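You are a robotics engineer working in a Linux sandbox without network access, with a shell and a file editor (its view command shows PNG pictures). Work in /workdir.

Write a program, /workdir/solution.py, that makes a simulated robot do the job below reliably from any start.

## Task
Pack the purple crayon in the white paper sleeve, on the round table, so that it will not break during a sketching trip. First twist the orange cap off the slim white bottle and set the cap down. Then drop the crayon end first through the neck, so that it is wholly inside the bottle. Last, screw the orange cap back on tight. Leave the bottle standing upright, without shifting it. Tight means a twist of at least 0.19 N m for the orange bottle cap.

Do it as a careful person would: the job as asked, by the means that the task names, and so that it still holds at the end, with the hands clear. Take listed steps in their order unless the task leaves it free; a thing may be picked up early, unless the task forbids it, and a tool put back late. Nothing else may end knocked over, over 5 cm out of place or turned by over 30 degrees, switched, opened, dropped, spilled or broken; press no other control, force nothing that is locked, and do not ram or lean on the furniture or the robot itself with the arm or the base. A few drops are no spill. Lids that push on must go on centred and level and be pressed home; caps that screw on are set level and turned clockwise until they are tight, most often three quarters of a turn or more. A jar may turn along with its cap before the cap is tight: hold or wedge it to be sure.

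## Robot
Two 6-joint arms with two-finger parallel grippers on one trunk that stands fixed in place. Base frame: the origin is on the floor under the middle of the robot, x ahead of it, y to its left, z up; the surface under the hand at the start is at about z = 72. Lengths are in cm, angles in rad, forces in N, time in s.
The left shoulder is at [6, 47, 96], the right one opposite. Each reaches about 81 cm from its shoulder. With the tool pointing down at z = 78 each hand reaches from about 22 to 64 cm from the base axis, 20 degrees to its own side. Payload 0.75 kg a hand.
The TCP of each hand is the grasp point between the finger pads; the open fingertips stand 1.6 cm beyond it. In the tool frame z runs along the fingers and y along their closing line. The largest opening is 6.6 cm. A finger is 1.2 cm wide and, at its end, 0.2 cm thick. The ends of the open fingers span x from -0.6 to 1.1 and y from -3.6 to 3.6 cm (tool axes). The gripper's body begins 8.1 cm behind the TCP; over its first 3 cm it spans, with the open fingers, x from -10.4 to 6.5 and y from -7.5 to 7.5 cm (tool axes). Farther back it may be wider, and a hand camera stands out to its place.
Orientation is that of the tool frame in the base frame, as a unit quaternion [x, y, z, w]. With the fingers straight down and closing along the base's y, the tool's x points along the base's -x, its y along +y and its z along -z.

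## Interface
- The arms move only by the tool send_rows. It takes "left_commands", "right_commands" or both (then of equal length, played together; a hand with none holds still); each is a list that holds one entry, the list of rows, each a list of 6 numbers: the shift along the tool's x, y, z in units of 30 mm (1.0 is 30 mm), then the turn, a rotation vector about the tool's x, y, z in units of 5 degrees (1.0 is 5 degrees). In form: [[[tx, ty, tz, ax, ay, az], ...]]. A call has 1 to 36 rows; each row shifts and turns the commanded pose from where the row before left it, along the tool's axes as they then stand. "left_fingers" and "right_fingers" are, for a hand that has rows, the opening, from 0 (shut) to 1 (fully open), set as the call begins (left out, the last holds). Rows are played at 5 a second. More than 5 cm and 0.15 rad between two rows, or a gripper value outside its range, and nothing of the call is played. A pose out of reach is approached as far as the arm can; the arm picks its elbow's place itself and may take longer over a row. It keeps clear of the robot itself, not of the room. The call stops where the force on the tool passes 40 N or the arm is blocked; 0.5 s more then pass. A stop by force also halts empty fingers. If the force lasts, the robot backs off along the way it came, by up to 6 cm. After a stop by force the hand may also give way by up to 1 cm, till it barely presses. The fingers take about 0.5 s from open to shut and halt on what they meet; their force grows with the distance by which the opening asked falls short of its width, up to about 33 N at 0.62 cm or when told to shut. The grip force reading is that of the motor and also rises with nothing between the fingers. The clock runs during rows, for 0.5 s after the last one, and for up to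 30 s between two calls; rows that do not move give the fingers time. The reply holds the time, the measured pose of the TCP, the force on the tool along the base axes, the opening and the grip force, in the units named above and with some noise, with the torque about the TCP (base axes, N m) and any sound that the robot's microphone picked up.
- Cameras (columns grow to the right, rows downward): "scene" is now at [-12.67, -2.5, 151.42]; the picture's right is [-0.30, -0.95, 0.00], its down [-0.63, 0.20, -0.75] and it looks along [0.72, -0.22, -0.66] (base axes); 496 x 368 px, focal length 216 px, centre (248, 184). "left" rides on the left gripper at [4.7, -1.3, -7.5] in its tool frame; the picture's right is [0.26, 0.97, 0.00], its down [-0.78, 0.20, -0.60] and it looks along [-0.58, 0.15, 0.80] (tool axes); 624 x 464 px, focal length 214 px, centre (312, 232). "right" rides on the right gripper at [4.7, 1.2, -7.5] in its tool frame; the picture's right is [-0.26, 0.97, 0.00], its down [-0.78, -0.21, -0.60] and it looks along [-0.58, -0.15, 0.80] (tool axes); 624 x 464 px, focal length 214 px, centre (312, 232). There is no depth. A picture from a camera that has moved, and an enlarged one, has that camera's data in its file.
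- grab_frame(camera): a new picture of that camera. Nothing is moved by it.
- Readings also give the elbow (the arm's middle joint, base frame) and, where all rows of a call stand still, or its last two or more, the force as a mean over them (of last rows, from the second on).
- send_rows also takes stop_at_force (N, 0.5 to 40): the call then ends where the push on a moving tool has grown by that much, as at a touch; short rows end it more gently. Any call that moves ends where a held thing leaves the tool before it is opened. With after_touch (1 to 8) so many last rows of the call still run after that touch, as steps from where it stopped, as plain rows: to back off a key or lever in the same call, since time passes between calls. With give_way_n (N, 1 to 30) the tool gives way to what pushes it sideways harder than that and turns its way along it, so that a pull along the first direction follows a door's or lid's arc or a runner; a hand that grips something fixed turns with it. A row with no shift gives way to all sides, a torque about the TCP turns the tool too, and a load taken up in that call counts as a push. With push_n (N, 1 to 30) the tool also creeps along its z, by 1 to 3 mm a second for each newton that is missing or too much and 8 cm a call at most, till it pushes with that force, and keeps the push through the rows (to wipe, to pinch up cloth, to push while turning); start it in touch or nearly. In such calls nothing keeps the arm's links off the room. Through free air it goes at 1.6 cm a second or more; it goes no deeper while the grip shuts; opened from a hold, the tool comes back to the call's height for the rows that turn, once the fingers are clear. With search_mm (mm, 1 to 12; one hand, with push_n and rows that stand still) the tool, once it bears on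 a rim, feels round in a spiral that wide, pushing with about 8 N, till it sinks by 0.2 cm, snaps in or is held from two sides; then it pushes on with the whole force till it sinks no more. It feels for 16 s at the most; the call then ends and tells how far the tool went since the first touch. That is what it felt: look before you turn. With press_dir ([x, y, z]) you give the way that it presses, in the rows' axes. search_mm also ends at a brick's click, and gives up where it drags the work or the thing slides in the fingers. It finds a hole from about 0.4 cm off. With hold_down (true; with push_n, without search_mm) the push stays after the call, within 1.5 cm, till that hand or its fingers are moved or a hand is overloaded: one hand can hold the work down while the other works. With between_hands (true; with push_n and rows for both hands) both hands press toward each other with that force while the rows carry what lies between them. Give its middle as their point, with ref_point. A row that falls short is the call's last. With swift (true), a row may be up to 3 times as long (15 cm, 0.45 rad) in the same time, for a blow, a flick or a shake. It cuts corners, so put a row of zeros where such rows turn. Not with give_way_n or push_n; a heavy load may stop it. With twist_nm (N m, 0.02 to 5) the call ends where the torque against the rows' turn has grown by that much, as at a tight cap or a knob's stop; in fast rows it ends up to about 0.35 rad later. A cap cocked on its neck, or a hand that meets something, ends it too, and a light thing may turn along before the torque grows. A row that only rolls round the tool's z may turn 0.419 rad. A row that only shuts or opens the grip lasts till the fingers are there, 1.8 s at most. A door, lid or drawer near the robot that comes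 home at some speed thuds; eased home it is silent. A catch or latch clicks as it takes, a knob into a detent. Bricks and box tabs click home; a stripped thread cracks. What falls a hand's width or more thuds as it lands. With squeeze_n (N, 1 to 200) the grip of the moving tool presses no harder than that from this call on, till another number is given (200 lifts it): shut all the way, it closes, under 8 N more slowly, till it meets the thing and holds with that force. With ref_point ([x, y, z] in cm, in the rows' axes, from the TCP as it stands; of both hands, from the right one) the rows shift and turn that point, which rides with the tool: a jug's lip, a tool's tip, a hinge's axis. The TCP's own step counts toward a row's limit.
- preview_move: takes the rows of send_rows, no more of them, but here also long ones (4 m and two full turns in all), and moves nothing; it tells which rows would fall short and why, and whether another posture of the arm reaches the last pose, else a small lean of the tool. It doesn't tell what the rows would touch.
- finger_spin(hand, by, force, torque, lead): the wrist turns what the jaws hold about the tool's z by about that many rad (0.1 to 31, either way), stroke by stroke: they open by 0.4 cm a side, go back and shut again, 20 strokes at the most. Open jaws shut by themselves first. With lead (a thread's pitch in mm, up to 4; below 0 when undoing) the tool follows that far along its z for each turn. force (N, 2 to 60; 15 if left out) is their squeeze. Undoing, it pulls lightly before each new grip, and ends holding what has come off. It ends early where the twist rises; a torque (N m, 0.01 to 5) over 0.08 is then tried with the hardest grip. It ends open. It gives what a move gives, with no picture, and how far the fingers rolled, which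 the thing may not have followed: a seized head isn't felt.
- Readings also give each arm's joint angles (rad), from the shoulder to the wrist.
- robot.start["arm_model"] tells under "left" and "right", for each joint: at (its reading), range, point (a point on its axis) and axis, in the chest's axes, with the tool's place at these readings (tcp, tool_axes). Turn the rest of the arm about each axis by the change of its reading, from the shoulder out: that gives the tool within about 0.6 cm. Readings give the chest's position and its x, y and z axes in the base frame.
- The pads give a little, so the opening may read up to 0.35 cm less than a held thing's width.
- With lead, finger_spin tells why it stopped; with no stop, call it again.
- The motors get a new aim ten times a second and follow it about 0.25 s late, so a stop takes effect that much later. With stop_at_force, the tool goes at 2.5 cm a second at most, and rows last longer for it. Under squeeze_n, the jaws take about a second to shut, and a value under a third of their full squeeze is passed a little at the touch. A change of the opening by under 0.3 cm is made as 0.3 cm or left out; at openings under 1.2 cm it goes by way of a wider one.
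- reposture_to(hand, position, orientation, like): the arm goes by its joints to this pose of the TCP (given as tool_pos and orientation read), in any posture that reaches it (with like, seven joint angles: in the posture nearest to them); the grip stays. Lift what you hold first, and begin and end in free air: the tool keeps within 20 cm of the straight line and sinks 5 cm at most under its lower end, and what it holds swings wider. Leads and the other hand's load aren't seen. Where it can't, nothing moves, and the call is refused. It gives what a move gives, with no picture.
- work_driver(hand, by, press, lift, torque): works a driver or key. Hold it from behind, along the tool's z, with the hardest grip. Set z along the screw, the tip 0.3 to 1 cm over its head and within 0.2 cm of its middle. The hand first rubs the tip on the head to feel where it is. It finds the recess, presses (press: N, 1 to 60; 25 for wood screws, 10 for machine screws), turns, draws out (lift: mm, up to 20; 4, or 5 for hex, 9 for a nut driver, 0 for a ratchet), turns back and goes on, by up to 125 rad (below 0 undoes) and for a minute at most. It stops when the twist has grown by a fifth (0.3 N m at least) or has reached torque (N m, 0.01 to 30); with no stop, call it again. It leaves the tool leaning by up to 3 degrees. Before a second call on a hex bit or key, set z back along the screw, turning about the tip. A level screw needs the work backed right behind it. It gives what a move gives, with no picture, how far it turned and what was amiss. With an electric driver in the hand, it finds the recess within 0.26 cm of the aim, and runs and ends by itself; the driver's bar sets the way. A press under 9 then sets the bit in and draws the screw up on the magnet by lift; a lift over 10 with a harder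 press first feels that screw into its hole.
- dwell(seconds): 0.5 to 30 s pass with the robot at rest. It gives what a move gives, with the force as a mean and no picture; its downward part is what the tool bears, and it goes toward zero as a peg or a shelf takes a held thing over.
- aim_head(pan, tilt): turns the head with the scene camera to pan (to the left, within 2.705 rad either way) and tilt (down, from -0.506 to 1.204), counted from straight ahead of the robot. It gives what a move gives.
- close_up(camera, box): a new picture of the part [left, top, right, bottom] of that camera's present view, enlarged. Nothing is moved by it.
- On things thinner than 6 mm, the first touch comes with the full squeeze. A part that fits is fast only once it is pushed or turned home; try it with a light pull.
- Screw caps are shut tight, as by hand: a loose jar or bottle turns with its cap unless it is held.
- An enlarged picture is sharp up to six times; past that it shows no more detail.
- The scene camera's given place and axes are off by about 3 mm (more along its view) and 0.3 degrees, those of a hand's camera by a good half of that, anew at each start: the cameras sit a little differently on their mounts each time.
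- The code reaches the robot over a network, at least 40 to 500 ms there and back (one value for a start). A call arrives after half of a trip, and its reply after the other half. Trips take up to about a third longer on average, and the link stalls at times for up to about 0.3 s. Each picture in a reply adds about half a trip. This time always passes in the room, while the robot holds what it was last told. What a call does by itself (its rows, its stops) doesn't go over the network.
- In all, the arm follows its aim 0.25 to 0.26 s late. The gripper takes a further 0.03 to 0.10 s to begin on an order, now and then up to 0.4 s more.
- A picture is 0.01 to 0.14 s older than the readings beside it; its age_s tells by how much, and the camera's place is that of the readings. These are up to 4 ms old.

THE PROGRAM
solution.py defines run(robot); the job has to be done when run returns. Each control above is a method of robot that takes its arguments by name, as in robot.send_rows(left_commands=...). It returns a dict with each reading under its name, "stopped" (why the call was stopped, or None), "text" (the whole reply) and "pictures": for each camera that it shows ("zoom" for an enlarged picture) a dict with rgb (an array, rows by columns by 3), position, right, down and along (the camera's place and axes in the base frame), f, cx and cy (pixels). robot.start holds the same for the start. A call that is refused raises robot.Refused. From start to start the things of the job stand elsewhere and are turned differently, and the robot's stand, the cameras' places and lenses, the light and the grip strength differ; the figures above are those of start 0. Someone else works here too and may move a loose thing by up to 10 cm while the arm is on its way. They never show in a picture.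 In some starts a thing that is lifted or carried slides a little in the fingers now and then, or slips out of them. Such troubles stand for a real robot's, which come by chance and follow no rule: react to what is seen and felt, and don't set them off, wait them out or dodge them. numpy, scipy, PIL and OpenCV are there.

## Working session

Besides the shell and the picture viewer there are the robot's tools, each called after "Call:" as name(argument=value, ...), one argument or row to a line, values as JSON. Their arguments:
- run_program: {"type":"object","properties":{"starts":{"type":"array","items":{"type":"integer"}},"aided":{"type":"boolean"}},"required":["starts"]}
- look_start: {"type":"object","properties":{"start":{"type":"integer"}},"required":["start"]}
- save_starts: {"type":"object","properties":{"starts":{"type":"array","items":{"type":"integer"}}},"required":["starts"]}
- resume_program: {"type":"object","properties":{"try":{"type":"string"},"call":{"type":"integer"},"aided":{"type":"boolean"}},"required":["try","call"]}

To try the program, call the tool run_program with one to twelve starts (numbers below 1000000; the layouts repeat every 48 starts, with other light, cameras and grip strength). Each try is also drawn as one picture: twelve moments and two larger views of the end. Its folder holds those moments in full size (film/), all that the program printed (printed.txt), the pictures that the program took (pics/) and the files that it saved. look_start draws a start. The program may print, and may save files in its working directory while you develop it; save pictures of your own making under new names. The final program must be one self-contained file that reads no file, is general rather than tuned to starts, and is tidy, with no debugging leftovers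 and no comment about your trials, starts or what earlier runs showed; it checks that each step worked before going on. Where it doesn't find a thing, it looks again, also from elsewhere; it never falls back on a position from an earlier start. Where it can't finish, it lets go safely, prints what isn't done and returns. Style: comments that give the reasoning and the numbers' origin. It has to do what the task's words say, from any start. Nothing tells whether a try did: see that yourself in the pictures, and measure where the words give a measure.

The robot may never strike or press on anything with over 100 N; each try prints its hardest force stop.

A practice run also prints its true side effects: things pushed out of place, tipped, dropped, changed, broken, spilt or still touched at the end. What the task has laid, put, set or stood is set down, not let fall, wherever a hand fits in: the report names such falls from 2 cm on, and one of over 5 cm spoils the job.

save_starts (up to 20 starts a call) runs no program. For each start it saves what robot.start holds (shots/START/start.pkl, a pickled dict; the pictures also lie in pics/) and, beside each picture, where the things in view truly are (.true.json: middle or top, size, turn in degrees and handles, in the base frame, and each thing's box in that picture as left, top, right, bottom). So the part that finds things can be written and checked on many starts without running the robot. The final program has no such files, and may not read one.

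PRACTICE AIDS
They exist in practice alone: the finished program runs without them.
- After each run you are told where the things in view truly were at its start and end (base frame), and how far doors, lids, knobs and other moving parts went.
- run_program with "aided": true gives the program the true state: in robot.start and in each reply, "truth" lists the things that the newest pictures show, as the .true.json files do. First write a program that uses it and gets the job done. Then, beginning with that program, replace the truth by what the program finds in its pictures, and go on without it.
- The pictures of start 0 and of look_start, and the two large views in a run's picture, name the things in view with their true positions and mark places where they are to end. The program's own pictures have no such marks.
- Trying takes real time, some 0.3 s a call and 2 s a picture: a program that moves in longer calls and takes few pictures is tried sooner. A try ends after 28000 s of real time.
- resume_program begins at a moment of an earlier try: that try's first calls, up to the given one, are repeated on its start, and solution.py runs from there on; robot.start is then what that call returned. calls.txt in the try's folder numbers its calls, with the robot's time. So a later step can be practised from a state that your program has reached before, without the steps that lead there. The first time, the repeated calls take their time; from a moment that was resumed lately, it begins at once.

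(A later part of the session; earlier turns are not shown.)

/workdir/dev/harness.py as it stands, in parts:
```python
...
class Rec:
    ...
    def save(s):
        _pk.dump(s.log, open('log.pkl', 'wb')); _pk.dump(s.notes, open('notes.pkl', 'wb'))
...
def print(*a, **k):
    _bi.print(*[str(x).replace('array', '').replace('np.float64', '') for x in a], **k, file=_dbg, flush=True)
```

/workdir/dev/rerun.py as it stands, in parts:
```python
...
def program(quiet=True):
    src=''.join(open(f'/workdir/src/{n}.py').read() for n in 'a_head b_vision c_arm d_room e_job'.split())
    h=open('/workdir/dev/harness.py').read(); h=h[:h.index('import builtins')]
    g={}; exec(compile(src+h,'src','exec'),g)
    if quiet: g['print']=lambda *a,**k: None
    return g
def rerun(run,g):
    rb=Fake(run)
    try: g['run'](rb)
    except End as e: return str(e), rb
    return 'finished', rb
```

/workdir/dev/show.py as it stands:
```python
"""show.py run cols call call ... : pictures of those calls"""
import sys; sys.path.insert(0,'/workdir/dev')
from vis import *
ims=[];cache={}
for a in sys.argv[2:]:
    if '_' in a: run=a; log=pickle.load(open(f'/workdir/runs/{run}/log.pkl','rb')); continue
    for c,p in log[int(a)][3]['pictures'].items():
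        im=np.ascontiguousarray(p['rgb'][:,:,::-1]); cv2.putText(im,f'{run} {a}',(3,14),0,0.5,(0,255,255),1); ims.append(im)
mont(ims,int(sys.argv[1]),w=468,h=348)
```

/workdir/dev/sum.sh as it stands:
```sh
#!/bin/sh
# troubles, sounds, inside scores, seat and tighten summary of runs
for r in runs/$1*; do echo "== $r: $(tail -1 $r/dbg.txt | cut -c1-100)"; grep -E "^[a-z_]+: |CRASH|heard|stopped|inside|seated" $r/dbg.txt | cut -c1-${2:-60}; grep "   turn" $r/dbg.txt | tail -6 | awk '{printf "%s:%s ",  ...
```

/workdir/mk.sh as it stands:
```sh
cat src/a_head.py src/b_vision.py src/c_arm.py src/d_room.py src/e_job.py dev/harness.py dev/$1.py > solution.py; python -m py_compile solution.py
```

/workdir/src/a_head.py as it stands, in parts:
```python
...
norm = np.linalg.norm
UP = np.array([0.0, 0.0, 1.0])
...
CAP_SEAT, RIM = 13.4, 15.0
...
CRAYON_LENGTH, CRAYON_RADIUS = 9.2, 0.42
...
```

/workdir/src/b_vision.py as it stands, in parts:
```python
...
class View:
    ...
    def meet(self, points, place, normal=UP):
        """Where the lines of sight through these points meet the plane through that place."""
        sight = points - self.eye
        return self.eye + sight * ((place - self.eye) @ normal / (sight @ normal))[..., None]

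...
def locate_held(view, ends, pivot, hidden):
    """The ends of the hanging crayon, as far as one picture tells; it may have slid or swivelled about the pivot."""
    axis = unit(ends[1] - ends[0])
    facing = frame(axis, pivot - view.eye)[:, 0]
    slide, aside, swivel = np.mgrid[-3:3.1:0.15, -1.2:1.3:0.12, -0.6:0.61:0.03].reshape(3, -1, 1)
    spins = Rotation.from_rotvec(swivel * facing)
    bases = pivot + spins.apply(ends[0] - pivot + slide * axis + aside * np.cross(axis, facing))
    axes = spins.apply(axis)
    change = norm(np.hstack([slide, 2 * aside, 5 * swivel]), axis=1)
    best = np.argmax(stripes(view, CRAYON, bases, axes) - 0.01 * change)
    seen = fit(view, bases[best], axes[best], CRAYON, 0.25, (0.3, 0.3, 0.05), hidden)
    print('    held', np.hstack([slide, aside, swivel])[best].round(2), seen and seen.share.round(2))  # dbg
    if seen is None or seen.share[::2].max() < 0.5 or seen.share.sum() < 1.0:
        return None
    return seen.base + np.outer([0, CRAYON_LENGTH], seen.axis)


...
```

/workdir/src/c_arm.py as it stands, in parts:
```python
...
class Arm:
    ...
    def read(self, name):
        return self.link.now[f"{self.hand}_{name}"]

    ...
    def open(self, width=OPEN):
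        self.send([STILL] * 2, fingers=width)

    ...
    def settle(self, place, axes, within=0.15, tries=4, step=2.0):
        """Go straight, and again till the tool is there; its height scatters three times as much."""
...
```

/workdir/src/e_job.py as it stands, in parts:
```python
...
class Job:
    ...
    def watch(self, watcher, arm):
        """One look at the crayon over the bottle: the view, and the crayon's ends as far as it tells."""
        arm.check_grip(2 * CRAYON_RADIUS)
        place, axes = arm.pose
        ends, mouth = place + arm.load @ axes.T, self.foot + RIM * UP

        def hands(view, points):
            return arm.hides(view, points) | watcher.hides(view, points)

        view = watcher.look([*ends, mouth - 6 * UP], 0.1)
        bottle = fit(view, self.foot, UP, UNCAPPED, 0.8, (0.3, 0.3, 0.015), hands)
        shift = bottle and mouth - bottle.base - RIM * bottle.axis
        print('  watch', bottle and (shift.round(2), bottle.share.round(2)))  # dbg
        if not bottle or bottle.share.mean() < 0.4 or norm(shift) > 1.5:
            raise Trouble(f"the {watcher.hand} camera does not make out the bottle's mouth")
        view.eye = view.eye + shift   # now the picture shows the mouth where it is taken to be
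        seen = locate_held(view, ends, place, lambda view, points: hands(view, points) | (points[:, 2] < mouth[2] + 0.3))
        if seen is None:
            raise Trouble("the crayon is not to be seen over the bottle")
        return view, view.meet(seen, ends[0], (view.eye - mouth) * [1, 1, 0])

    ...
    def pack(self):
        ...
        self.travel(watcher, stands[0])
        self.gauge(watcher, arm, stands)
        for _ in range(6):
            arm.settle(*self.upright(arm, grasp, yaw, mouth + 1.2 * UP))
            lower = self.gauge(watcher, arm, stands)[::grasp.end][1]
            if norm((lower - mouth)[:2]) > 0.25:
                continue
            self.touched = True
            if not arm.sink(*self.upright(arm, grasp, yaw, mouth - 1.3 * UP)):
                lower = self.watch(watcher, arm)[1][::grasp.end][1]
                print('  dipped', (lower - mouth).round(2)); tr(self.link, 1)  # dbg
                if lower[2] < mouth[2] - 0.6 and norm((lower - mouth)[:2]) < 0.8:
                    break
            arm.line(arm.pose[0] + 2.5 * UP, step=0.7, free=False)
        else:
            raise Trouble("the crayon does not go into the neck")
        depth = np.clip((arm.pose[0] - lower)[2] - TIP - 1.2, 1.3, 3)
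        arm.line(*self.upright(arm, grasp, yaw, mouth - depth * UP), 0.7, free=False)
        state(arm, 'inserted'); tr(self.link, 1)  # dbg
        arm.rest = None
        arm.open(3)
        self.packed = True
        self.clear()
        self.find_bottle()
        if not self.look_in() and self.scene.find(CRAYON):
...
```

```bash
cd /workdir; grep -E "watch|held|in hand|^grasp|^pack" runs/031_start24/dbg.txt | cut -c1-200 | sed -n 14,60p; python dev/show.py 3 031_start23 130 132 135 031_start24 143 145 148
```

```text
  watch (([-0.03,  0.17, -0.06]), ([0.94, 0.68]))
    held [-0.6   0.12  0.  ] [0.12 0.92 0.  ]
pack: the crayon is not to be seen over the bottle
grasp left 1.4583334 22 -1 25.20394586235281
  watch (([-0.03,  0.19, -0.08]), ([1. , 0.7]))
    held [-0.15 -0.12  0.03] [0.89 0.38 0.8 ]
  watch (([0.22, 0.28, 0.12]), ([1.  , 0.96]))
    held [-0.15 -0.12  0.  ] [0.75 0.4  0.71]
  in hand [[4.83, -0.0, 3.25], [-3.63, -0.0, -0.36]] -> [[4.83, -0.06, 3.28], [-3.58, 0.02, -0.18]] mid [-0.14 -0.12  9.62] lean [0.8 0.7] cross 44
  watch (([0.22, 0.28, 0.13]), ([1.  , 0.76]))
    held [-0.15  0.    0.  ] [0.86 0.77 0.88]
  watch (([-0.03,  0.2 , -0.05]), ([1.  , 0.85]))
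    held [-0.15  0.    0.  ] [0.81 0.85 0.82]
  in hand [[4.83, -0.06, 3.28], [-3.58, 0.02, -0.18]] -> [[4.72, -0.1, 3.24], [-3.62, -0.07, -0.15]] mid [-0.09 -0.12  6.1 ] lean [ 0.1 -0.1] cross 44
  watch (([-0.02,  0.16, -0.05]), ([0.95, 0.73]))
    held [-0.75  0.12 -0.03] [0.09 0.96 0.  ]
pack: the crayon is not to be seen over the bottle
grasp left 0.45833334 22 -1 25.197073600945966
  watch (([-0.02,  0.2 , -0.07]), ([1.  , 0.85]))
    held [-0.3  -0.12  0.03] [0.81 0.39 0.8 ]
  watch (([0.21, 0.31, 0.14]), ([1.  , 0.77]))
    held [-0.3  -0.12  0.  ] [0.71 0.48 0.86]
  in hand [[4.87, 0.0, 3.27], [-3.6, -0.0, -0.31]] -> [[4.98, -0.06, 3.3], [-3.46, 0.0, -0.12]] mid [-0.08 -0.01  9.39] lean [1.  0.4] cross 44
  watch (([0.21, 0.3 , 0.11]), ([1.  , 0.91]))
    held [-0.15  0.    0.  ] [0.8  0.79 0.88]
  watch (([-0.04,  0.21, -0.05]), ([1.  , 0.79]))
    held [-0.15  0.    0.  ] [0.81 0.83 0.91]
  in hand [[4.98, -0.06, 3.3], [-3.46, 0.0, -0.12]] -> [[4.87, -0.1, 3.25], [-3.49, -0.06, -0.1]] mid [ 0.02 -0.04  5.95] lean [0.4 0.1] cross 44
  watch (([-0.04,  0.18, -0.05]), ([0.95, 0.6 ]))
    held [-1.05  0.12  0.  ] [0.   0.95 0.  ]
pack: the crayon is not to be seen over the bottle
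grasp left 0.45833334 22 -1 24.88848533810104
  watch (([ 0.01,  0.18, -0.06]), ([1.  , 0.79]))
    held [-0.15 -0.12  0.03] [0.79 0.52 0.8 ]
  watch (([0.24, 0.29, 0.14]), ([1.  , 0.73]))
    held [-0.15 -0.12  0.  ] [0.65 0.41 0.71]
  in hand [[4.99, 0.0, 3.25], [-3.51, 0.0, -0.29]] -> [[4.97, -0.06, 3.28], [-3.48, 0.0, -0.16]] mid [-0.13 -0.09  9.68] lean [0.5 0.7] cross 44
  watch (([0.23, 0.3 , 0.13]), ([1.  , 0.94]))
    held [-0.15  0.    0.  ] [0.9  0.79 0.75]
  watch (([-0.01,  0.18, -0.05]), ([1.  , 0.83]))
    held [-0.15  0.    0.  ] [0.9  0.86 0.9 ]
  in hand [[4.97, -0.06, 3.28], [-3.48, 0.0, -0.16]] -> [[4.88, -0.06, 3.22], [-3.51, -0.02, -0.15]] mid [ 0.02 -0.07  6.12] lean [-0.1  0. ] cross 44
  watch (([-0.01,  0.18, -0.04]), ([0.95, 0.62]))
    held [-0.9   0.12  0.  ] [0.   0.88 0.  ]
pack: the crayon is not to be seen over the bottle
```

View /workdir/m.png

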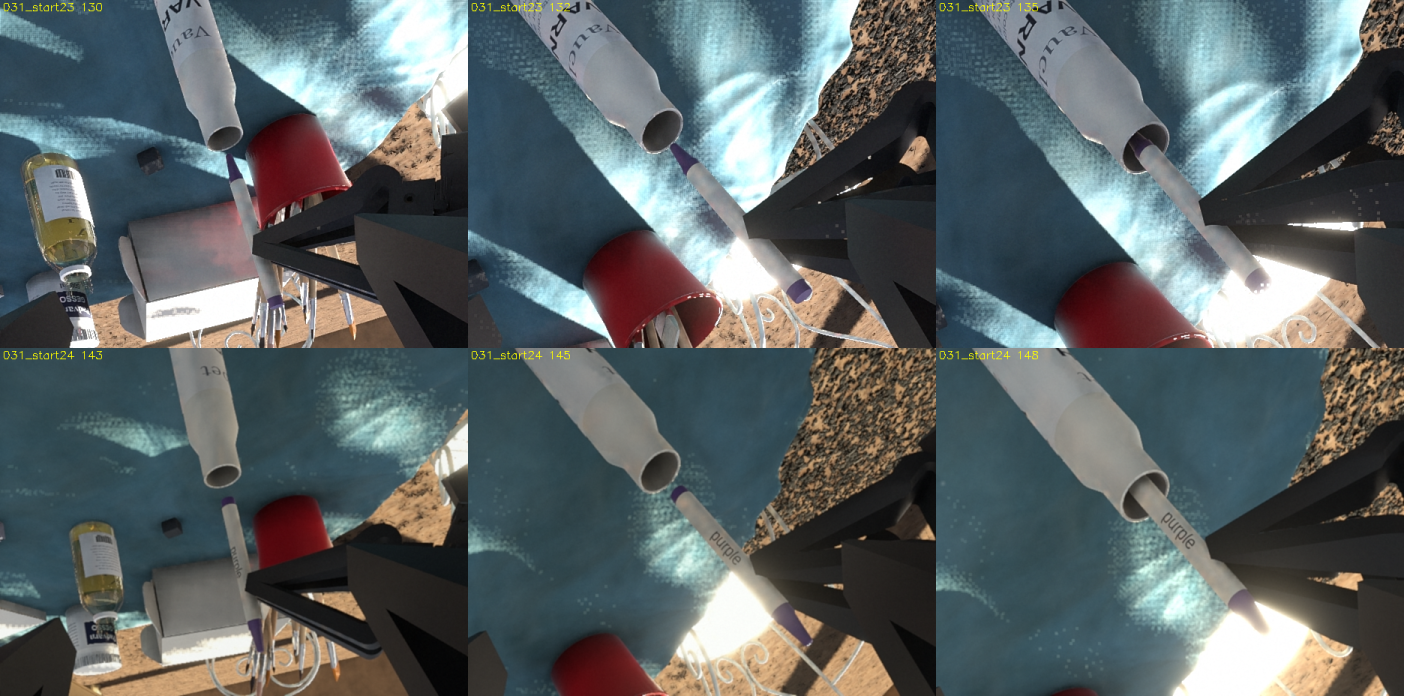

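```bash
cd /workdir; python - <<'EOF'
s=open('src/b_vision.py').read()
s=s.replace('''    if seen is None or seen.share[::2].max() < 0.5 or seen.share.sum() < 1.0:
        return None
    return seen.base + np.outer([0, CRAYON_LENGTH], seen.axis)''','''    if seen is None or seen.share.sum() < 1.0 and seen.share[1] < 0.55:
        return None
    # where neither end shows (one in the neck, one in a glare), nothing speaks for a slide
    back = (ends[0] - seen.base) @ seen.axis * (seen.share[::2].max() < 0.45)
    return seen.base + np.outer([back, back + CRAYON_LENGTH], seen.axis)''')
open('src/b_vision.py','w').write(s)
s=open('src/e_job.py').read()
s=s.replace('''        seen = locate_held(view, ends, place, lambda view, points: hands(view, points) | (points[:, 2] < mouth[2] + 0.3))
''','''        seen = locate_held(view, ends, place, lambda view, points: hands(view, points)
                           | (points[:, 2] < mouth[2]) & (norm(view.meet(points, mouth) - mouth, axis=1) > 0.85))
''')
open('src/e_job.py','w').write(s)
EOF
cat > dev/an31.py <<'EOF'
import sys; sys.path.insert(0,'/workdir/dev')
from rerun import *
from multiprocessing import Pool
def one(run):
    g=program(); out=[]
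    def p(*a,**k):
        t=' '.join(str(x) for x in a)
        if any(w in t for w in sys.argv[1].split(',')): out.append(t[:200])
    g['print']=p; g['tr']=lambda link,fresh=0: fresh and link('grab_frame',camera='scene')
    r=rerun(run,g)[0]
    return run+' '+r+'\n'+'\n'.join(out)
with Pool(6) as P:
    for o in P.map(one,sys.argv[2:]): print(o)
EOF
nproc; python dev/an31.py held,dipped,pack: 031_start23 031_start24 031_start8 031_start10 031_start13 030_start16 030_start4
```

```text
2
031_start23 diverges at 136: grab_frame vs reposture_to
    held [-0.15  0.    0.  ] [0.68 0.22 0.69]
    held [ 0.   -0.24  0.  ] [0.87 0.56 0.5 ]
    held [0. 0. 0.] [0.94 0.48 1.  ]
    held [-0.15  0.12  0.  ] [1.   0.88 1.  ]
    held [-0.9   0.24  0.06] [0.57 0.75 0.  ]
  dipped [ 0.04 -0.03 -1.22]
031_start24 diverges at 149: grab_frame vs reposture_to
pack: the crayon is not where it was
    held [-0.45 -0.24  0.03] [0.93 0.47 0.7 ]
    held [-0.45 -0.24  0.03] [0.94 0.51 0.29]
    held [0. 0. 0.] [0.58 0.67 0.88]
    held [0. 0. 0.] [0.79 0.83 0.91]
    held [-0.6   0.12  0.  ] [0.1  0.97 0.  ]
  dipped [-0.13 -0.22 -1.3 ]
031_start8 finished
    held [0.15 0.   0.03] [0.95 0.69 1.  ]
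    held [ 0.15 -0.12  0.03] [0.87 0.54 0.82]
    held [0. 0. 0.] [1.   0.63 0.93]
    held [-0.15  0.    0.  ] [0.89 0.89 1.  ]
    held [0. 0. 0.] [0.62 0.92 1.  ]
  dipped [-0.08  0.08 -1.63]
031_start10 finished
    held [0.   0.36 0.03] [0.85 0.66 1.  ]
    held [0.   0.48 0.  ] [0.93 0.49 1.  ]
    held [-0.15 -0.12  0.  ] [0.94 0.82 0.73]
    held [0.15 0.   0.  ] [0.7  0.75 1.  ]
    held [0.15 0.   0.  ] [0.88 0.96 0.9 ]
  dipped [ 0.01 -0.08 -0.92]
031_start13 finished
    held [0.   0.12 0.  ] [0.89 0.46 0.77]
    held [ 0.    0.   -0.03] [0.87 0.45 1.  ]
    held [-0.15 -0.12  0.  ] [1.   0.78 0.75]
    held [0. 0. 0.] [0.9  0.65 1.  ]
    held [0.15 0.   0.  ] [0.82 0.95 1.  ]
  dipped [ 0.07 -0.01 -1.33]
030_start16 finished
    held [-1.05  0.12  0.  ] [0.69 0.42 0.9 ]
    held [-0.75 -0.36  0.  ] [0.81 0.28 1.  ]
    held [-0.15  0.    0.  ] [1.   0.71 1.  ]
    held [-0.15  0.    0.  ] [0.97 0.85 1.  ]
    held [-0.3   0.   -0.03] [0.93 0.95 0.  ]
  dipped [-0.03 -0.06 -1.41]
030_start4 finished
pack: the crayon is not where it was
    held [-0.15 -0.12  0.  ] [1.   0.81 0.5 ]
    held [0. 0. 0.] [1.   0.79 1.  ]
    held [-0.3  0.   0. ] [1.   0.97 0.9 ]
    held [-0.3  0.   0. ] [1.   0.98 1.  ]
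    held [-0.15 -0.12 -0.03] [1. 1. 0.]
  dipped [-0.09 -0.04 -1.85]
```

```bash
cd /workdir; cat > dev/rim.py <<'EOF'

_up = Job.upright; _n = [0]
def _upright(self, arm, grasp, yaw, goal):
    h = goal[2] - self.foot[2] - RIM
    if abs(h - 1.2) < 0.01 and _n[0] < 2: goal = goal + 0  # hover unchanged
    if abs(h + 1.3) < 0.01 and _n[0] < 2:
        off = np.array([[0.0, 1.0, 0], [1.0, 0, 0]])[_n[0]]; _n[0] += 1
        arm.settle(*_up(self, arm, grasp, yaw, goal + off + 2.5 * UP)); goal = goal + off
    return _up(self, arm, grasp, yaw, goal)
Job.upright = _upright
_run = run
def run(robot):
    robot=Rec(robot)
    try: _run(robot)
    finally: robot.save()
EOF
sh mk.sh rim
```

```text
(no output)
```

Call:
run_program(
  starts=[23,24],
  aided=true,
)

```text
start 23: the program ran to its end; ended at 353 s after 264 calls; force stops 0; side effects: none; picture: runs/032_start23/film.png
truly, at the start (base frame, cm): empty varnish bottle middle [56.6, -12.5, 79.5], turned 24.0 degrees; crayon middle [38.1, 7.1, 72.4], turned -179.0 degrees; orange bottle cap middle [56.6, -12.5, 86.6], turned 24.0 degrees; white bottle cap middle [30.0, -40.0, 73.1], turned -135.0 degrees
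truly, at the end (base frame, cm): empty varnish bottle middle [56.9, -12.5, 79.5], turned 27.0 degrees; crayon middle [56.9, -12.4, 76.9], turned 80.0 degrees; white bottle cap middle [30.0, -40.0, 73.1], turned -135.0 degrees; water tub middle [39.7, -59.0, 78.2], turned -153.0 degrees; orange bottle cap middle [56.9, -12.5, 86.6], turned -139.0 degrees; paint tube middle [54.6, -48.5, 72.7], turned 130.0 degrees
truly, parts that move: charcoal box tray slides from 0 (shut) to 82 (open) mm: 0 at the start, 0 to 0 on the way, 0 at the end

start 24: the program ran to its end; ended at 425 s after 276 calls; force stops 0; side effects: none; picture: runs/032_start24/film.png
truly, at the start (base frame, cm): empty varnish bottle middle [43.7, -20.8, 79.5], turned 170.0 degrees; crayon middle [42.6, 10.4, 72.4], turned 154.0 degrees; orange bottle cap middle [43.7, -20.8, 86.6], turned 170.0 degrees; narrow white paintbrush middle [62.2, 11.1, 79.2], turned -157.0 degrees; black round paintbrush middle [67.0, 8.5, 84.4], turned -153.0 degrees; capped round paintbrush middle [68.4, 10.0, 85.7], turned -147.0 degrees; wide orange flat paintbrush middle [65.4, 18.1, 83.9], turned -107.0 degrees; white bottle cap middle [30.0, -40.0, 73.1], turned -135.0 degrees; wide white paintbrush middle [65.2, 11.2, 79.3], turned -138.0 degrees
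truly, at the end (base frame, cm): empty varnish bottle middle [43.9, -20.7, 79.5], turned 167.0 degrees; crayon middle [44.2, -20.4, 77.0], turned 19.0 degrees; white bottle cap middle [30.0, -40.0, 73.1], turned -135.0 degrees; orange bottle cap middle [43.9, -20.7, 86.6], turned 18.0 degrees; water tub middle [39.7, -59.0, 78.2], turned -153.0 degrees
truly, parts that move: charcoal box tray slides from 0 (shut) to 82 (open) mm: 0 at the start, 0 to 0 on the way, 0 at the end
```

```bash
cd /workdir; sh mk.sh full; for r in runs/032*; do echo $r; sed -n '/in hand/,/inserted/p' $r/dbg.txt | grep -E "in hand|dipped|inserted|sink|truth|held" | cut -c1-200; done
```

```text
runs/032_start23
  in hand [[-3.17, -0.0, 0.14], [5.37, -0.0, 3.54]] -> [[-3.26, 0.24, -0.17], [5.21, 0.19, 3.31]] mid [-0.29  0.29  9.49] lean [ 0.1 -1. ] cross 37
   truth [('empty ', [48.6, -12.1, 79.5], 41.0, 0), ('orange', [38.2, -25.7, 73.2], 146.0, 0), ('crayon', [48.4, -11.7, 96.6], -83.0, 91)]
    held [0. 0. 0.] [0.94 0.5  0.92]
    held [0. 0. 0.] [1.   0.77 1.  ]
  in hand [[-3.26, 0.24, -0.17], [5.21, 0.19, 3.31]] -> [[-3.26, 0.32, -0.17], [5.13, 0.28, 3.3]] mid [-0.03 -0.04  5.63] lean [-0.2 -0.1] cross 37
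   truth [('empty ', [48.6, -12.1, 79.5], 41.0, 0), ('orange', [38.2, -25.7, 73.2], 146.0, 0), ('crayon', [48.6, -12.1, 92.6], -122.0, 90)]
    sink [ 0.06 -0.02  1.27] [0.3, -1.1, 2.2]
    held [0. 0. 0.] [1.   0.67 1.  ]
    held [0. 0. 0.] [0.94 0.51 0.71]
  in hand [[-3.26, 0.32, -0.17], [5.13, 0.28, 3.3]] -> [[-3.25, 0.3, -0.18], [5.13, 0.23, 3.28]] mid [-0.02 -0.08  6.1 ] lean [ 0.  -0.7] cross 37
   truth [('empty ', [48.6, -12.1, 79.5], 40.0, 0), ('orange', [38.2, -25.7, 73.2], 146.0, 0), ('crayon', [48.6, -12.2, 93.1], -79.0, 91)]
    sink [ 0.08 -0.18  1.32] [0.7, -1.9, 3.8]
    held [-0.15  0.    0.  ] [0.94 0.63 0.8 ]
    held [-0.15  0.12  0.  ] [1.  0.9 1. ]
  in hand [[-3.25, 0.3, -0.18], [5.13, 0.23, 3.28]] -> [[-3.26, 0.3, -0.17], [5.11, 0.25, 3.3]] mid [0.04 0.06 5.67] lean [0.1 0.1] cross 37
   truth [('empty ', [48.6, -12.1, 79.5], 40.0, 0), ('orange', [38.2, -25.7, 73.2], 146.0, 0), ('crayon', [48.7, -12.0, 92.7], 14.0, 90)]
    sink [ 0.05 -0.05  0.34] [-3.0, 7.2, 0.1]
    held [-0.15  0.    0.  ] [0.81 0.73 0.14]
  dipped [ 0.06 -0.05 -0.92]
   truth [('empty ', [48.6, -12.1, 79.5], 40.0, 0), ('orange', [38.2, -25.7, 73.2], 146.0, 0), ('crayon', [48.7, -12.2, 90.7], -80.0, 91)]
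#162 inserted left t 210.9 pos [ 47.26 -11.56  90.52] F [-3.6, 7.4, -0.1] M [-0.07, -0.01, -0.38] w 0.69 23.4 q [1.08, 0.958, 0.0, 0.965, -1.403, 0.621, 1.62]
runs/032_start24
  in hand [[4.87, 0.0, 3.09], [-3.61, -0.0, -0.49]] -> [[4.88, -0.05, 3.19], [-3.61, -0.02, -0.25]] mid [-0.02 -0.16  9.55] lean [0.8 0.4] cross 44
   truth [('empty ', [40.8, -16.8, 79.5], 177.0, 0), ('orange', [47.1, -30.2, 73.2], -84.0, 0), ('crayon', [40.8, -17.0, 96.8], 27.0, 90)]
    held [0. 0. 0.] [0.86 0.8  1.  ]
    held [0. 0. 0.] [0.81 0.88 1.  ]
  in hand [[4.88, -0.05, 3.19], [-3.61, -0.02, -0.25]] -> [[4.73, -0.04, 3.09], [-3.66, -0.01, -0.3]] mid [ 0.   -0.04  6.14] lean [0.3 0.5] cross 45
   truth [('empty ', [40.8, -16.8, 79.5], 177.0, 0), ('orange', [47.1, -30.2, 73.2], -84.0, 0), ('crayon', [40.8, -16.9, 93.2], 68.0, 90)]
    sink [ 0.12 -0.12  1.31] [-2.7, 8.6, 0.8]
    held [-0.3  0.   0. ] [0.78 0.93 0.82]
    held [-0.3  0.   0. ] [1.   0.75 1.  ]
  in hand [[4.73, -0.04, 3.09], [-3.66, -0.01, -0.3]] -> [[4.76, -0.11, 3.08], [-3.64, -0.06, -0.3]] mid [-0.01 -0.05  6.01] lean [0.1 0.1] cross 45
   truth [('empty ', [40.8, -16.8, 79.5], 177.0, 0), ('orange', [47.1, -30.2, 73.2], -84.0, 0), ('crayon', [40.8, -16.9, 93.1], -169.0, 90)]
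    sink [ 0.08 -0.13  1.27] [-4.9, 13.8, 3.2]
    held [-0.3  0.   0. ] [0.9  0.79 0.78]
    held [-0.3  0.   0. ] [0.68 0.8  1.  ]
  in hand [[4.76, -0.11, 3.08], [-3.64, -0.06, -0.3]] -> [[4.75, -0.03, 3.08], [-3.66, -0.01, -0.3]] mid [-0.03  0.07  5.42] lean [ 0.2 -0.5] cross 44
   truth [('empty ', [40.8, -16.8, 79.5], 177.0, 0), ('orange', [47.1, -30.2, 73.2], -84.0, 0), ('crayon', [40.8, -16.8, 92.5], -79.0, 90)]
    sink [0.05 0.   0.7 ] [1.5, -5.4, -0.8]
    held [-0.3   0.12 -0.03] [0.19 0.95 0.  ]
  dipped [ 0.02 -0.05 -0.53]
   truth [('empty ', [40.8, -16.8, 79.5], 177.0, 0), ('orange', [47.1, -30.2, 73.2], -84.0, 0), ('crayon', [40.9, -16.9, 91.0], 85.0, 90)]
    held [-0.3  0.   0. ] [0.82 0.86 1.  ]
    held [-0.3  0.   0. ] [1.   0.76 1.  ]
  in hand [[4.75, -0.03, 3.08], [-3.66, -0.01, -0.3]] -> [[4.79, -0.07, 3.1], [-3.63, -0.03, -0.29]] mid [0.03 0.04 5.89] lean [0.  0.1] cross 45
   truth [('empty ', [40.8, -16.8, 79.5], 177.0, 0), ('orange', [47.1, -30.2, 73.2], -84.0, 0), ('crayon', [40.9, -16.8, 93.0], -149.0, 90)]
    sink [ 0.02 -0.01  0.18] [2.9, -5.4, -1.4]
    held [0. 0. 0.] [0.95 0.88 0.  ]
  dipped [ 0.03 -0.07 -1.25]
   truth [('empty ', [40.8, -16.8, 79.5], 177.0, 0), ('orange', [47.1, -30.2, 73.2], -84.0, 0), ('crayon', [40.8, -16.9, 90.5], 139.0, 90)]
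#169 inserted left t 255.5 pos [ 39.89 -16.33  89.82] F [-3.6, 9.5, 0.9] M [-0.06, 0.06, -0.24] w 0.68 19.4 q [1.218, 0.935, 0.0, 1.031, -1.449, 0.527, 1.593]
```

```bash
cd /workdir; sed -i 's/mouth - 1.3 \* UP/mouth - 1.5 * UP/; s/TIP - 1.2, 1.3, 3)/TIP - 1.2, 1.5, 3)/' src/e_job.py; sh mk.sh full
```

```text
(no output)
```

Call:
run_program(
  starts=[27,28,29,30,31,32,33,49,51,54],
  aided=true,
)

```text
start 27: the program ran to its end; ended at 325 s after 251 calls; force stops 0; side effects: round brush black was pushed out of place; picture: runs/033_start27/film.png
truly, at the start (base frame, cm): empty varnish bottle middle [49.4, -19.2, 79.5], turned -1.0 degrees; crayon middle [52.5, 5.3, 72.4], turned -77.0 degrees; orange bottle cap middle [49.4, -19.2, 86.6], turned -1.0 degrees; white bottle cap middle [30.0, -40.0, 73.1], turned -135.0 degrees; narrow white paintbrush middle [62.2, 11.1, 79.2], turned -157.0 degrees; black round paintbrush middle [67.0, 8.5, 84.4], turned -153.0 degrees
truly, at the end (base frame, cm): empty varnish bottle middle [49.5, -19.1, 79.5], turned -2.0 degrees; crayon middle [49.6, -19.2, 76.9], turned 11.0 degrees; white bottle cap middle [30.0, -40.0, 73.1], turned -135.0 degrees; orange bottle cap middle [49.5, -19.1, 86.6], turned -151.0 degrees; water tub middle [39.8, -59.0, 78.2], turned -153.0 degrees; paint tube middle [54.6, -48.5, 72.7], turned 130.0 degrees
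truly, parts that move: charcoal box tray slides from 0 (shut) to 82 (open) mm: 0 at the start, 0 to 0 on the way, 0 at the end

start 28: the program ran to its end; ended at 247 s after 196 calls; force stops 0; side effects: none; picture: runs/033_start28/film.png
truly, at the start (base frame, cm): empty varnish bottle middle [34.9, -19.3, 79.5], turned -38.0 degrees; crayon middle [31.7, -5.0, 72.4], turned 64.0 degrees; orange bottle cap middle [34.9, -19.3, 86.6], turned -38.0 degrees; white bottle cap middle [30.0, -40.0, 73.1], turned -135.0 degrees; water tub middle [39.7, -59.0, 78.2], turned -153.0 degrees; narrow white paintbrush middle [62.2, 11.1, 79.2], turned -157.0 degrees; black round paintbrush middle [67.0, 8.5, 84.4], turned -153.0 degrees; capped round paintbrush middle [68.4, 10.0, 85.7], turned -147.0 degrees
truly, at the end (base frame, cm): empty varnish bottle middle [35.0, -19.4, 79.5], turned -42.0 degrees; crayon middle [35.0, -19.6, 77.0], turned -29.0 degrees; orange bottle cap middle [45.2, -32.4, 73.2], turned 57.0 degrees; white bottle cap middle [30.0, -40.0, 73.1], turned -135.0 degrees; tube cap middle [58.2, -45.5, 73.1], turned 130.0 degrees; paint tube middle [54.6, -48.5, 72.7], turned 130.0 degrees; water tub middle [39.7, -59.0, 78.2], turned -153.0 degrees; paint tube middle [65.2, -38.9, 72.7], turned 131.0 degrees; paint tube middle [56.2, -50.3, 72.7], turned 130.0 degrees; linseed oil bottle middle [72.8, -12.8, 79.1], turned -170.0 degrees; tube cap middle [68.8, -35.8, 73.1], turned 131.0 degrees; paint tube middle [66.6, -40.8, 72.7], turned 131.0 degrees; dark putty eraser middle [69.0, -2.8, 72.9]; narrow white paintbrush middle [62.2, 11.1, 79.2], turned -157.0 degrees; paint tube middle [57.8, -52.0, 72.7], turned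 130.0 degrees; tube cap middle [70.2, -37.7, 73.1], turned 131.0 degrees
truly, parts that move: charcoal box tray slides from 0 (shut) to 82 (open) mm: 0 at the start, 0 to 0 on the way, 0 at the end

start 29: the program ran to its end; ended at 474 s after 355 calls; force stops 0; side effects: varnish bottle tipped; varnish bottle was pushed out of place; picture: runs/033_start29/film.png
truly, at the start (base frame, cm): empty varnish bottle middle [34.2, -18.0, 79.5], turned 67.0 degrees; crayon middle [28.9, -3.2, 72.4], turned 75.0 degrees; orange bottle cap middle [34.2, -18.0, 86.6], turned 67.0 degrees; narrow white paintbrush middle [58.6, 7.6, 79.2], turned -157.0 degrees; black round paintbrush middle [63.5, 4.9, 84.4], turned -153.0 degrees; capped round paintbrush middle [64.9, 6.4, 85.7], turned -147.0 degrees; wide orange flat paintbrush middle [61.9, 14.6, 83.9], turned -107.0 degrees; wide white paintbrush middle [61.6, 7.6, 79.3], turned -138.0 degrees; fine round paintbrush middle [63.8, 6.0, 83.2], turned -130.0 degrees; brown round paintbrush middle [64.2, 6.4, 82.8], turned -130.0 degrees; dark flat paintbrush middle [63.4, 13.3, 83.5], turned -115.0 degrees; orange round paintbrush middle [65.0, 8.5, 84.0], turned -142.0 degrees; small dark flat paintbrush middle [62.9, 12.4, 81.7], turned -114.0 degrees; medium flat paintbrush middle [63.6, 11.4, 82.1], turned -99.0 degrees; red brush pot middle [59.7, 9.1, 77.0], turned -135.0 degrees
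truly, at the end (base frame, cm): empty varnish bottle middle [29.1, -21.5, 73.5], turned 128.0 degrees; crayon middle [31.0, -19.9, 72.7], turned -142.0 degrees; orange bottle cap middle [42.3, -31.6, 73.2], turned 155.0 degrees; paint tube middle [51.1, -52.1, 72.7], turned 130.0 degrees; water tub middle [36.2, -62.5, 78.2], turned -153.0 degrees; paint tube middle [61.7, -42.4, 72.7], turned 131.0 degrees; paint tube middle [52.7, -53.8, 72.7], turned 130.0 degrees; linseed oil bottle middle [69.2, -16.3, 79.1], turned -170.0 degrees; paint tube middle [63.1, -44.3, 72.7], turned 131.0 degrees; paint tube middle [54.2, -55.6, 72.7], turned 130.0 degrees; dark putty eraser middle [65.4, -6.4, 72.9]; narrow white paintbrush middle [58.6, 7.6, 79.2], turned -157.0 degrees

start 30: the program ran to its end; ended at 373 s after 237 calls; force stops 0; side effects: none; picture: runs/033_start30/film.png
truly, at the start (base frame, cm): empty varnish bottle middle [61.1, -18.5, 79.5], turned 114.0 degrees; crayon middle [42.9, 10.1, 72.4], turned -142.0 degrees; orange bottle cap middle [61.1, -18.5, 86.6], turned 114.0 degrees; white bottle cap middle [33.5, -43.6, 73.1], turned -135.0 degrees
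truly, at the end (base frame, cm): empty varnish bottle middle [61.2, -18.5, 79.5], turned 96.0 degrees; crayon middle [61.1, -18.5, 77.0], turned 19.0 degrees; white bottle cap middle [33.5, -43.6, 73.1], turned -135.0 degrees; water tub middle [43.3, -62.5, 78.2], turned -153.0 degrees
truly, parts that move: charcoal box tray slides from 0 (shut) to 82 (open) mm: 0 at the start, 0 to 0 on the way, 0 at the end

start 31: the program ran to its end; ended at 412 s after 325 calls; force stops 0; side effects: none; picture: runs/033_start31/film.png
truly, at the start (base frame, cm): empty varnish bottle middle [52.4, -3.6, 79.5], turned -50.0 degrees; crayon middle [30.6, 8.4, 72.4], turned 43.0 degrees; orange bottle cap middle [52.4, -3.6, 86.6], turned -50.0 degrees; white bottle cap middle [30.0, -40.0, 73.1], turned -135.0 degrees
truly, at the end (base frame, cm): empty varnish bottle middle [52.7, -3.6, 79.5], turned -45.0 degrees; crayon middle [52.5, -3.7, 77.0], turned 32.0 degrees; white bottle cap middle [30.0, -40.0, 73.1], turned -135.0 degrees; water tub middle [39.7, -59.0, 78.2], turned -153.0 degrees; paint tube middle [54.6, -48.5, 72.7], turned 130.0 degrees

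start 32: the program ran to its end; ended at 358 s after 253 calls; force stops 0; side effects: none; picture: runs/033_start32/film.png
truly, at the start (base frame, cm): empty varnish bottle middle [44.1, -3.5, 79.5], turned 144.0 degrees; crayon middle [37.6, -6.8, 72.4], turned -48.0 degrees; orange bottle cap middle [44.1, -3.5, 86.6], turned 144.0 degrees; narrow white paintbrush middle [62.2, 11.1, 79.2], turned -157.0 degrees; white bottle cap middle [30.0, -40.0, 73.1], turned -135.0 degrees; wide orange flat paintbrush middle [65.4, 18.1, 83.9], turned -107.0 degrees
truly, at the end (base frame, cm): empty varnish bottle middle [44.2, -3.3, 79.5], turned 142.0 degrees; crayon middle [44.0, -3.4, 77.0], turned 41.0 degrees; white bottle cap middle [30.0, -40.0, 73.1], turned -135.0 degrees; water tub middle [39.7, -59.0, 78.2], turned -153.0 degrees; orange bottle cap middle [44.2, -3.3, 86.6], turned -6.0 degrees; paint tube middle [54.6, -48.5, 72.7], turned 130.0 degrees

start 33: the program ran to its end; ended at 480 s after 271 calls; force stops 0; side effects: none; picture: runs/033_start33/film.png
truly, at the start (base frame, cm): empty varnish bottle middle [50.4, -1.1, 79.5], turned -101.0 degrees; crayon middle [40.5, 9.3, 72.4], turned -130.0 degrees; orange bottle cap middle [50.4, -1.1, 86.6], turned -101.0 degrees; narrow white paintbrush middle [62.2, 11.1, 79.2], turned -157.0 degrees; wide orange flat paintbrush middle [65.4, 18.2, 83.9], turned -107.0 degrees; dark flat paintbrush middle [66.9, 16.8, 83.5], turned -115.0 degrees; black round paintbrush middle [67.0, 8.5, 84.4], turned -153.0 degrees; capped round paintbrush middle [68.4, 10.0, 85.7], turned -147.0 degrees; wide white paintbrush middle [65.2, 11.2, 79.3], turned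 -138.0 degrees; small dark flat paintbrush middle [66.5, 16.0, 81.7], turned -114.0 degrees; fine round paintbrush middle [67.3, 9.6, 83.2], turned -130.0 degrees; medium flat paintbrush middle [67.2, 15.0, 82.1], turned -99.0 degrees; orange round paintbrush middle [68.5, 12.1, 84.0], turned -142.0 degrees; red brush pot middle [63.2, 12.6, 77.0], turned -135.0 degrees
truly, at the end (base frame, cm): empty varnish bottle middle [50.5, -0.9, 79.5], turned -110.0 degrees; crayon middle [50.5, -1.0, 77.0], turned 98.0 degrees; white bottle cap middle [30.0, -40.0, 73.1], turned -135.0 degrees; water tub middle [39.8, -59.0, 78.2], turned -153.0 degrees

start 49: the program ran to its end; ended at 280 s after 205 calls; force stops 0; side effects: none; picture: runs/033_start49/film.png
truly, at the start (base frame, cm): empty varnish bottle middle [38.5, -16.3, 79.5], turned 172.0 degrees; crayon middle [53.0, -12.5, 72.4], turned -70.0 degrees; orange bottle cap middle [38.5, -16.3, 86.6], turned 172.0 degrees; narrow white paintbrush middle [65.7, 7.6, 79.2], turned -157.0 degrees
truly, at the end (base frame, cm): empty varnish bottle middle [38.7, -16.6, 79.5], turned 172.0 degrees; crayon middle [38.5, -16.5, 77.0], turned -97.0 degrees; orange bottle cap middle [38.7, -16.6, 86.6], turned 27.0 degrees; white bottle cap middle [33.5, -43.6, 73.1], turned -135.0 degrees; water tub middle [43.3, -62.5, 78.2], turned -153.0 degrees

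start 51: the program ran to its end; ended at 371 s after 268 calls; force stops 0; side effects: none; picture: runs/033_start51/film.png
truly, at the start (base frame, cm): empty varnish bottle middle [58.6, -25.4, 79.5], turned -101.0 degrees; crayon middle [49.1, 6.8, 72.4], turned -151.0 degrees; orange bottle cap middle [58.6, -25.4, 86.6], turned -101.0 degrees; white bottle cap middle [33.5, -43.6, 73.1], turned -135.0 degrees
truly, at the end (base frame, cm): empty varnish bottle middle [58.9, -25.3, 79.5], turned -106.0 degrees; crayon middle [58.7, -25.2, 77.0], turned -34.0 degrees; white bottle cap middle [33.5, -43.6, 73.1], turned -135.0 degrees; water tub middle [43.3, -62.5, 78.2], turned -153.0 degrees; orange bottle cap middle [58.9, -25.3, 86.6], turned 107.0 degrees
truly, parts that move: charcoal box tray slides from 0 (shut) to 82 (open) mm: 0 at the start, 0 to 0 on the way, 0 at the end

start 54: the program ran to its end; ended at 350 s after 243 calls; force stops 0; side effects: none; picture: runs/033_start54/film.png
truly, at the start (base frame, cm): empty varnish bottle middle [55.2, -7.2, 79.5], turned 153.0 degrees; crayon middle [52.0, -0.9, 72.4], turned 68.0 degrees; orange bottle cap middle [55.2, -7.2, 86.6], turned 153.0 degrees; narrow white paintbrush middle [62.2, 11.1, 79.2], turned -157.0 degrees; wide orange flat paintbrush middle [65.4, 18.1, 83.9], turned -107.0 degrees; dark flat paintbrush middle [66.9, 16.8, 83.5], turned -115.0 degrees; white bottle cap middle [30.0, -40.0, 73.1], turned -135.0 degrees; black round paintbrush middle [67.0, 8.5, 84.4], turned -153.0 degrees; capped round paintbrush middle [68.4, 10.0, 85.7], turned -147.0 degrees; wide white paintbrush middle [65.2, 11.2, 79.3], turned -138.0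 degrees; small dark flat paintbrush middle [66.5, 16.0, 81.7], turned -114.0 degrees; fine round paintbrush middle [67.3, 9.6, 83.2], turned -130.0 degrees; medium flat paintbrush middle [67.2, 14.9, 82.1], turned -99.0 degrees; brown round paintbrush middle [67.7, 9.9, 82.8], turned -130.0 degrees; orange round paintbrush middle [68.5, 12.0, 84.0], turned -142.0 degrees; red brush pot middle [63.2, 12.6, 77.0], turned -135.0 degrees
truly, at the end (base frame, cm): empty varnish bottle middle [55.3, -7.2, 79.5], turned 153.0 degrees; white bottle cap middle [30.0, -40.0, 73.1], turned -135.0 degrees; water tub middle [39.7, -59.0, 78.2], turned -153.0 degrees
```

```bash
cd /workdir; sh dev/sum.sh 033 70 | grep -v "heard: thud"
```

```text
== runs/033_start27: The crayon is packed and the cap is tight.
pack: the left fingers read 0.0 cm on a thing of 0.84 cm
    inside [1.   1.   0.96 0.85 0.88]
#197 seated 13.57 right t 249.4 pos [ 45.46 -14.9   87.72] F [-8.5, -5
3.90:0.07 4.20:0.14 4.50:0.24 4.58:0.33 4.66:0.37 4.74:0.44 
== runs/033_start28: Not done: drop the crayon in; screw the cap on tight; leave the bottle standing in its place; take t
pack: the crayon is not where it was
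pack: the right fingers read 0.06 cm on a thing of 0.84 cm
pack: the right arm has no straight way to [ 29.7 -25.   92.6]
pack: the right arm has no straight way to [ 29.7 -25.   92.6]
pack: the right arm has no straight way to [ 29.7 -25.   92.6]
put_back: the right arm has no straight way to [ 29.7 -25.   92.6]
put_back: the right arm has no straight way to [ 29.7 -25.   92.6]
put_back: the right arm has no straight way to [ 29.7 -25.   92.6]
put_back: the right arm has no straight way to [ 29.7 -25.   92.6]
put_back: the right arm has no straight way to [ 29.7 -25.   92.6]
clear: the right arm has no straight way to [ 29.7 -25.   92.6]
clear: the right arm has no straight way to [ 29.7 -25.   92.6]
clear: the right arm has no straight way to [ 29.7 -25.   92.6]
clear: the right arm has no straight way to [ 29.7 -25.   92.6]
clear: the right arm has no straight way to [ 29.7 -25.   92.6]

== runs/033_start29: Not done: screw the cap on tight; leave the bottle standing in its place; take the hands away
pack: the crayon is not where it was
    inside [0.83 0.94 0.96 0.96 0.94]
recap: the camera does not show cap and bottle
recap: the camera does not show cap and bottle
recap: the camera does not show cap and bottle
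recap: the camera does not show cap and bottle
recap: the camera does not show cap and bottle
put_back: the right arm has no free way
put_back: the right arm has no straight way to [ 23.3 -28.4  87.8]
put_back: the right arm has no straight way to [ 23.3 -28.4  87.8]
put_back: the right arm has no straight way to [ 23.3 -28.4  87.8]
put_back: the right arm has no straight way to [ 23.3 -28.4  87.8]
clear: the right arm has no straight way to [ 23.3 -28.4  87.8]
clear: the right arm has no straight way to [ 23.3 -28.4  87.8]
clear: the right arm has no straight way to [ 23.3 -28.4  87.8]
clear: the right arm has no straight way to [ 23.3 -28.4  87.8]
clear: the right arm has no straight way to [ 23.3 -28.4  87.8]

== runs/033_start30: The crayon is packed and the cap is tight.
    inside [0.96 0.9  0.88 0.88 0.96]
#179 seated 13.46 right t 273.5 pos [ 48.54 -11.77  87.59] F [-12.8, -
4.20:0.08 4.50:0.27 4.58:0.34 4.66:0.24 4.74:0.12 5.04:0.47 
== runs/033_start31: The crayon is packed and the cap is tight.
pack: the left fingers read 0.0 cm on a thing of 0.84 cm
pack: the left fingers read 0.0 cm on a thing of 0.84 cm
pack: the left fingers read 0.0 cm on a thing of 0.84 cm
    inside [0.83 1.   1.   0.94 0.94]
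#269 seated 13.55 right t 332.4 pos [47.15 -8.28 87.7 ] F [-15.4, -14.
3.60:0.03 3.90:0.05 4.20:0.03 4.50:0.24 4.58:0.32 4.66:0.41 
== runs/033_start32: The crayon is packed and the cap is tight.
pack: the crayon is not where it was
    inside [0.77 0.88 0.9  0.88 0.83]
#192 seated 13.50 right t 266.1 pos [44.53 -7.49 87.62] F [6.5, 5.6, 3
3.90:0.04 4.20:0.06 4.50:0.24 4.58:0.29 4.66:0.36 4.74:0.39 
== runs/033_start33: The crayon is packed and the cap is tight.
pack: the left fingers read 1.43 cm on a thing of 0.84 cm
    inside [0.73 0.96 1.   0.96 0.9 ]
#203 seated 13.62 right t 356.1 pos [46.02 -7.26 87.42] F [-6.2, -6.3,
4.58:0.20 4.66:0.25 4.74:0.22 4.82:0.36 4.90:0.33 4.98:0.45 
== runs/033_start49: The crayon is packed and the cap is tight.
    inside [0.94 1.   1.   1.   0.85]
#171 seated 13.46 right t 232.3 pos [ 38.91 -16.19  87.57] F [1.8, 1.3
3.60:0.15 3.68:0.04 3.98:0.04 4.28:0.11 4.58:0.34 4.66:0.42 
== runs/033_start51: The crayon is packed and the cap is tight.
pack: the crayon is not where it was
    inside [0.85 1.   1.   0.94 0.9 ]
#210 seated 13.38 right t 281.5 pos [ 48.27 -12.61  87.57] F [-7.2, -6
4.20:0.05 4.50:0.26 4.58:0.32 4.66:0.30 4.74:0.37 4.82:0.44 
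== runs/033_start54: The crayon is packed and the cap is tight.
    inside [0.98 1.   0.98 0.94 0.92]
#189 seated 13.66 right t 266.1 pos [ 40.17 -11.1   88.04] F [-5.2, -6
3.30:0.04 3.60:0.08 3.90:0.10 4.20:0.08 4.50:0.28 4.58:0.40 
```

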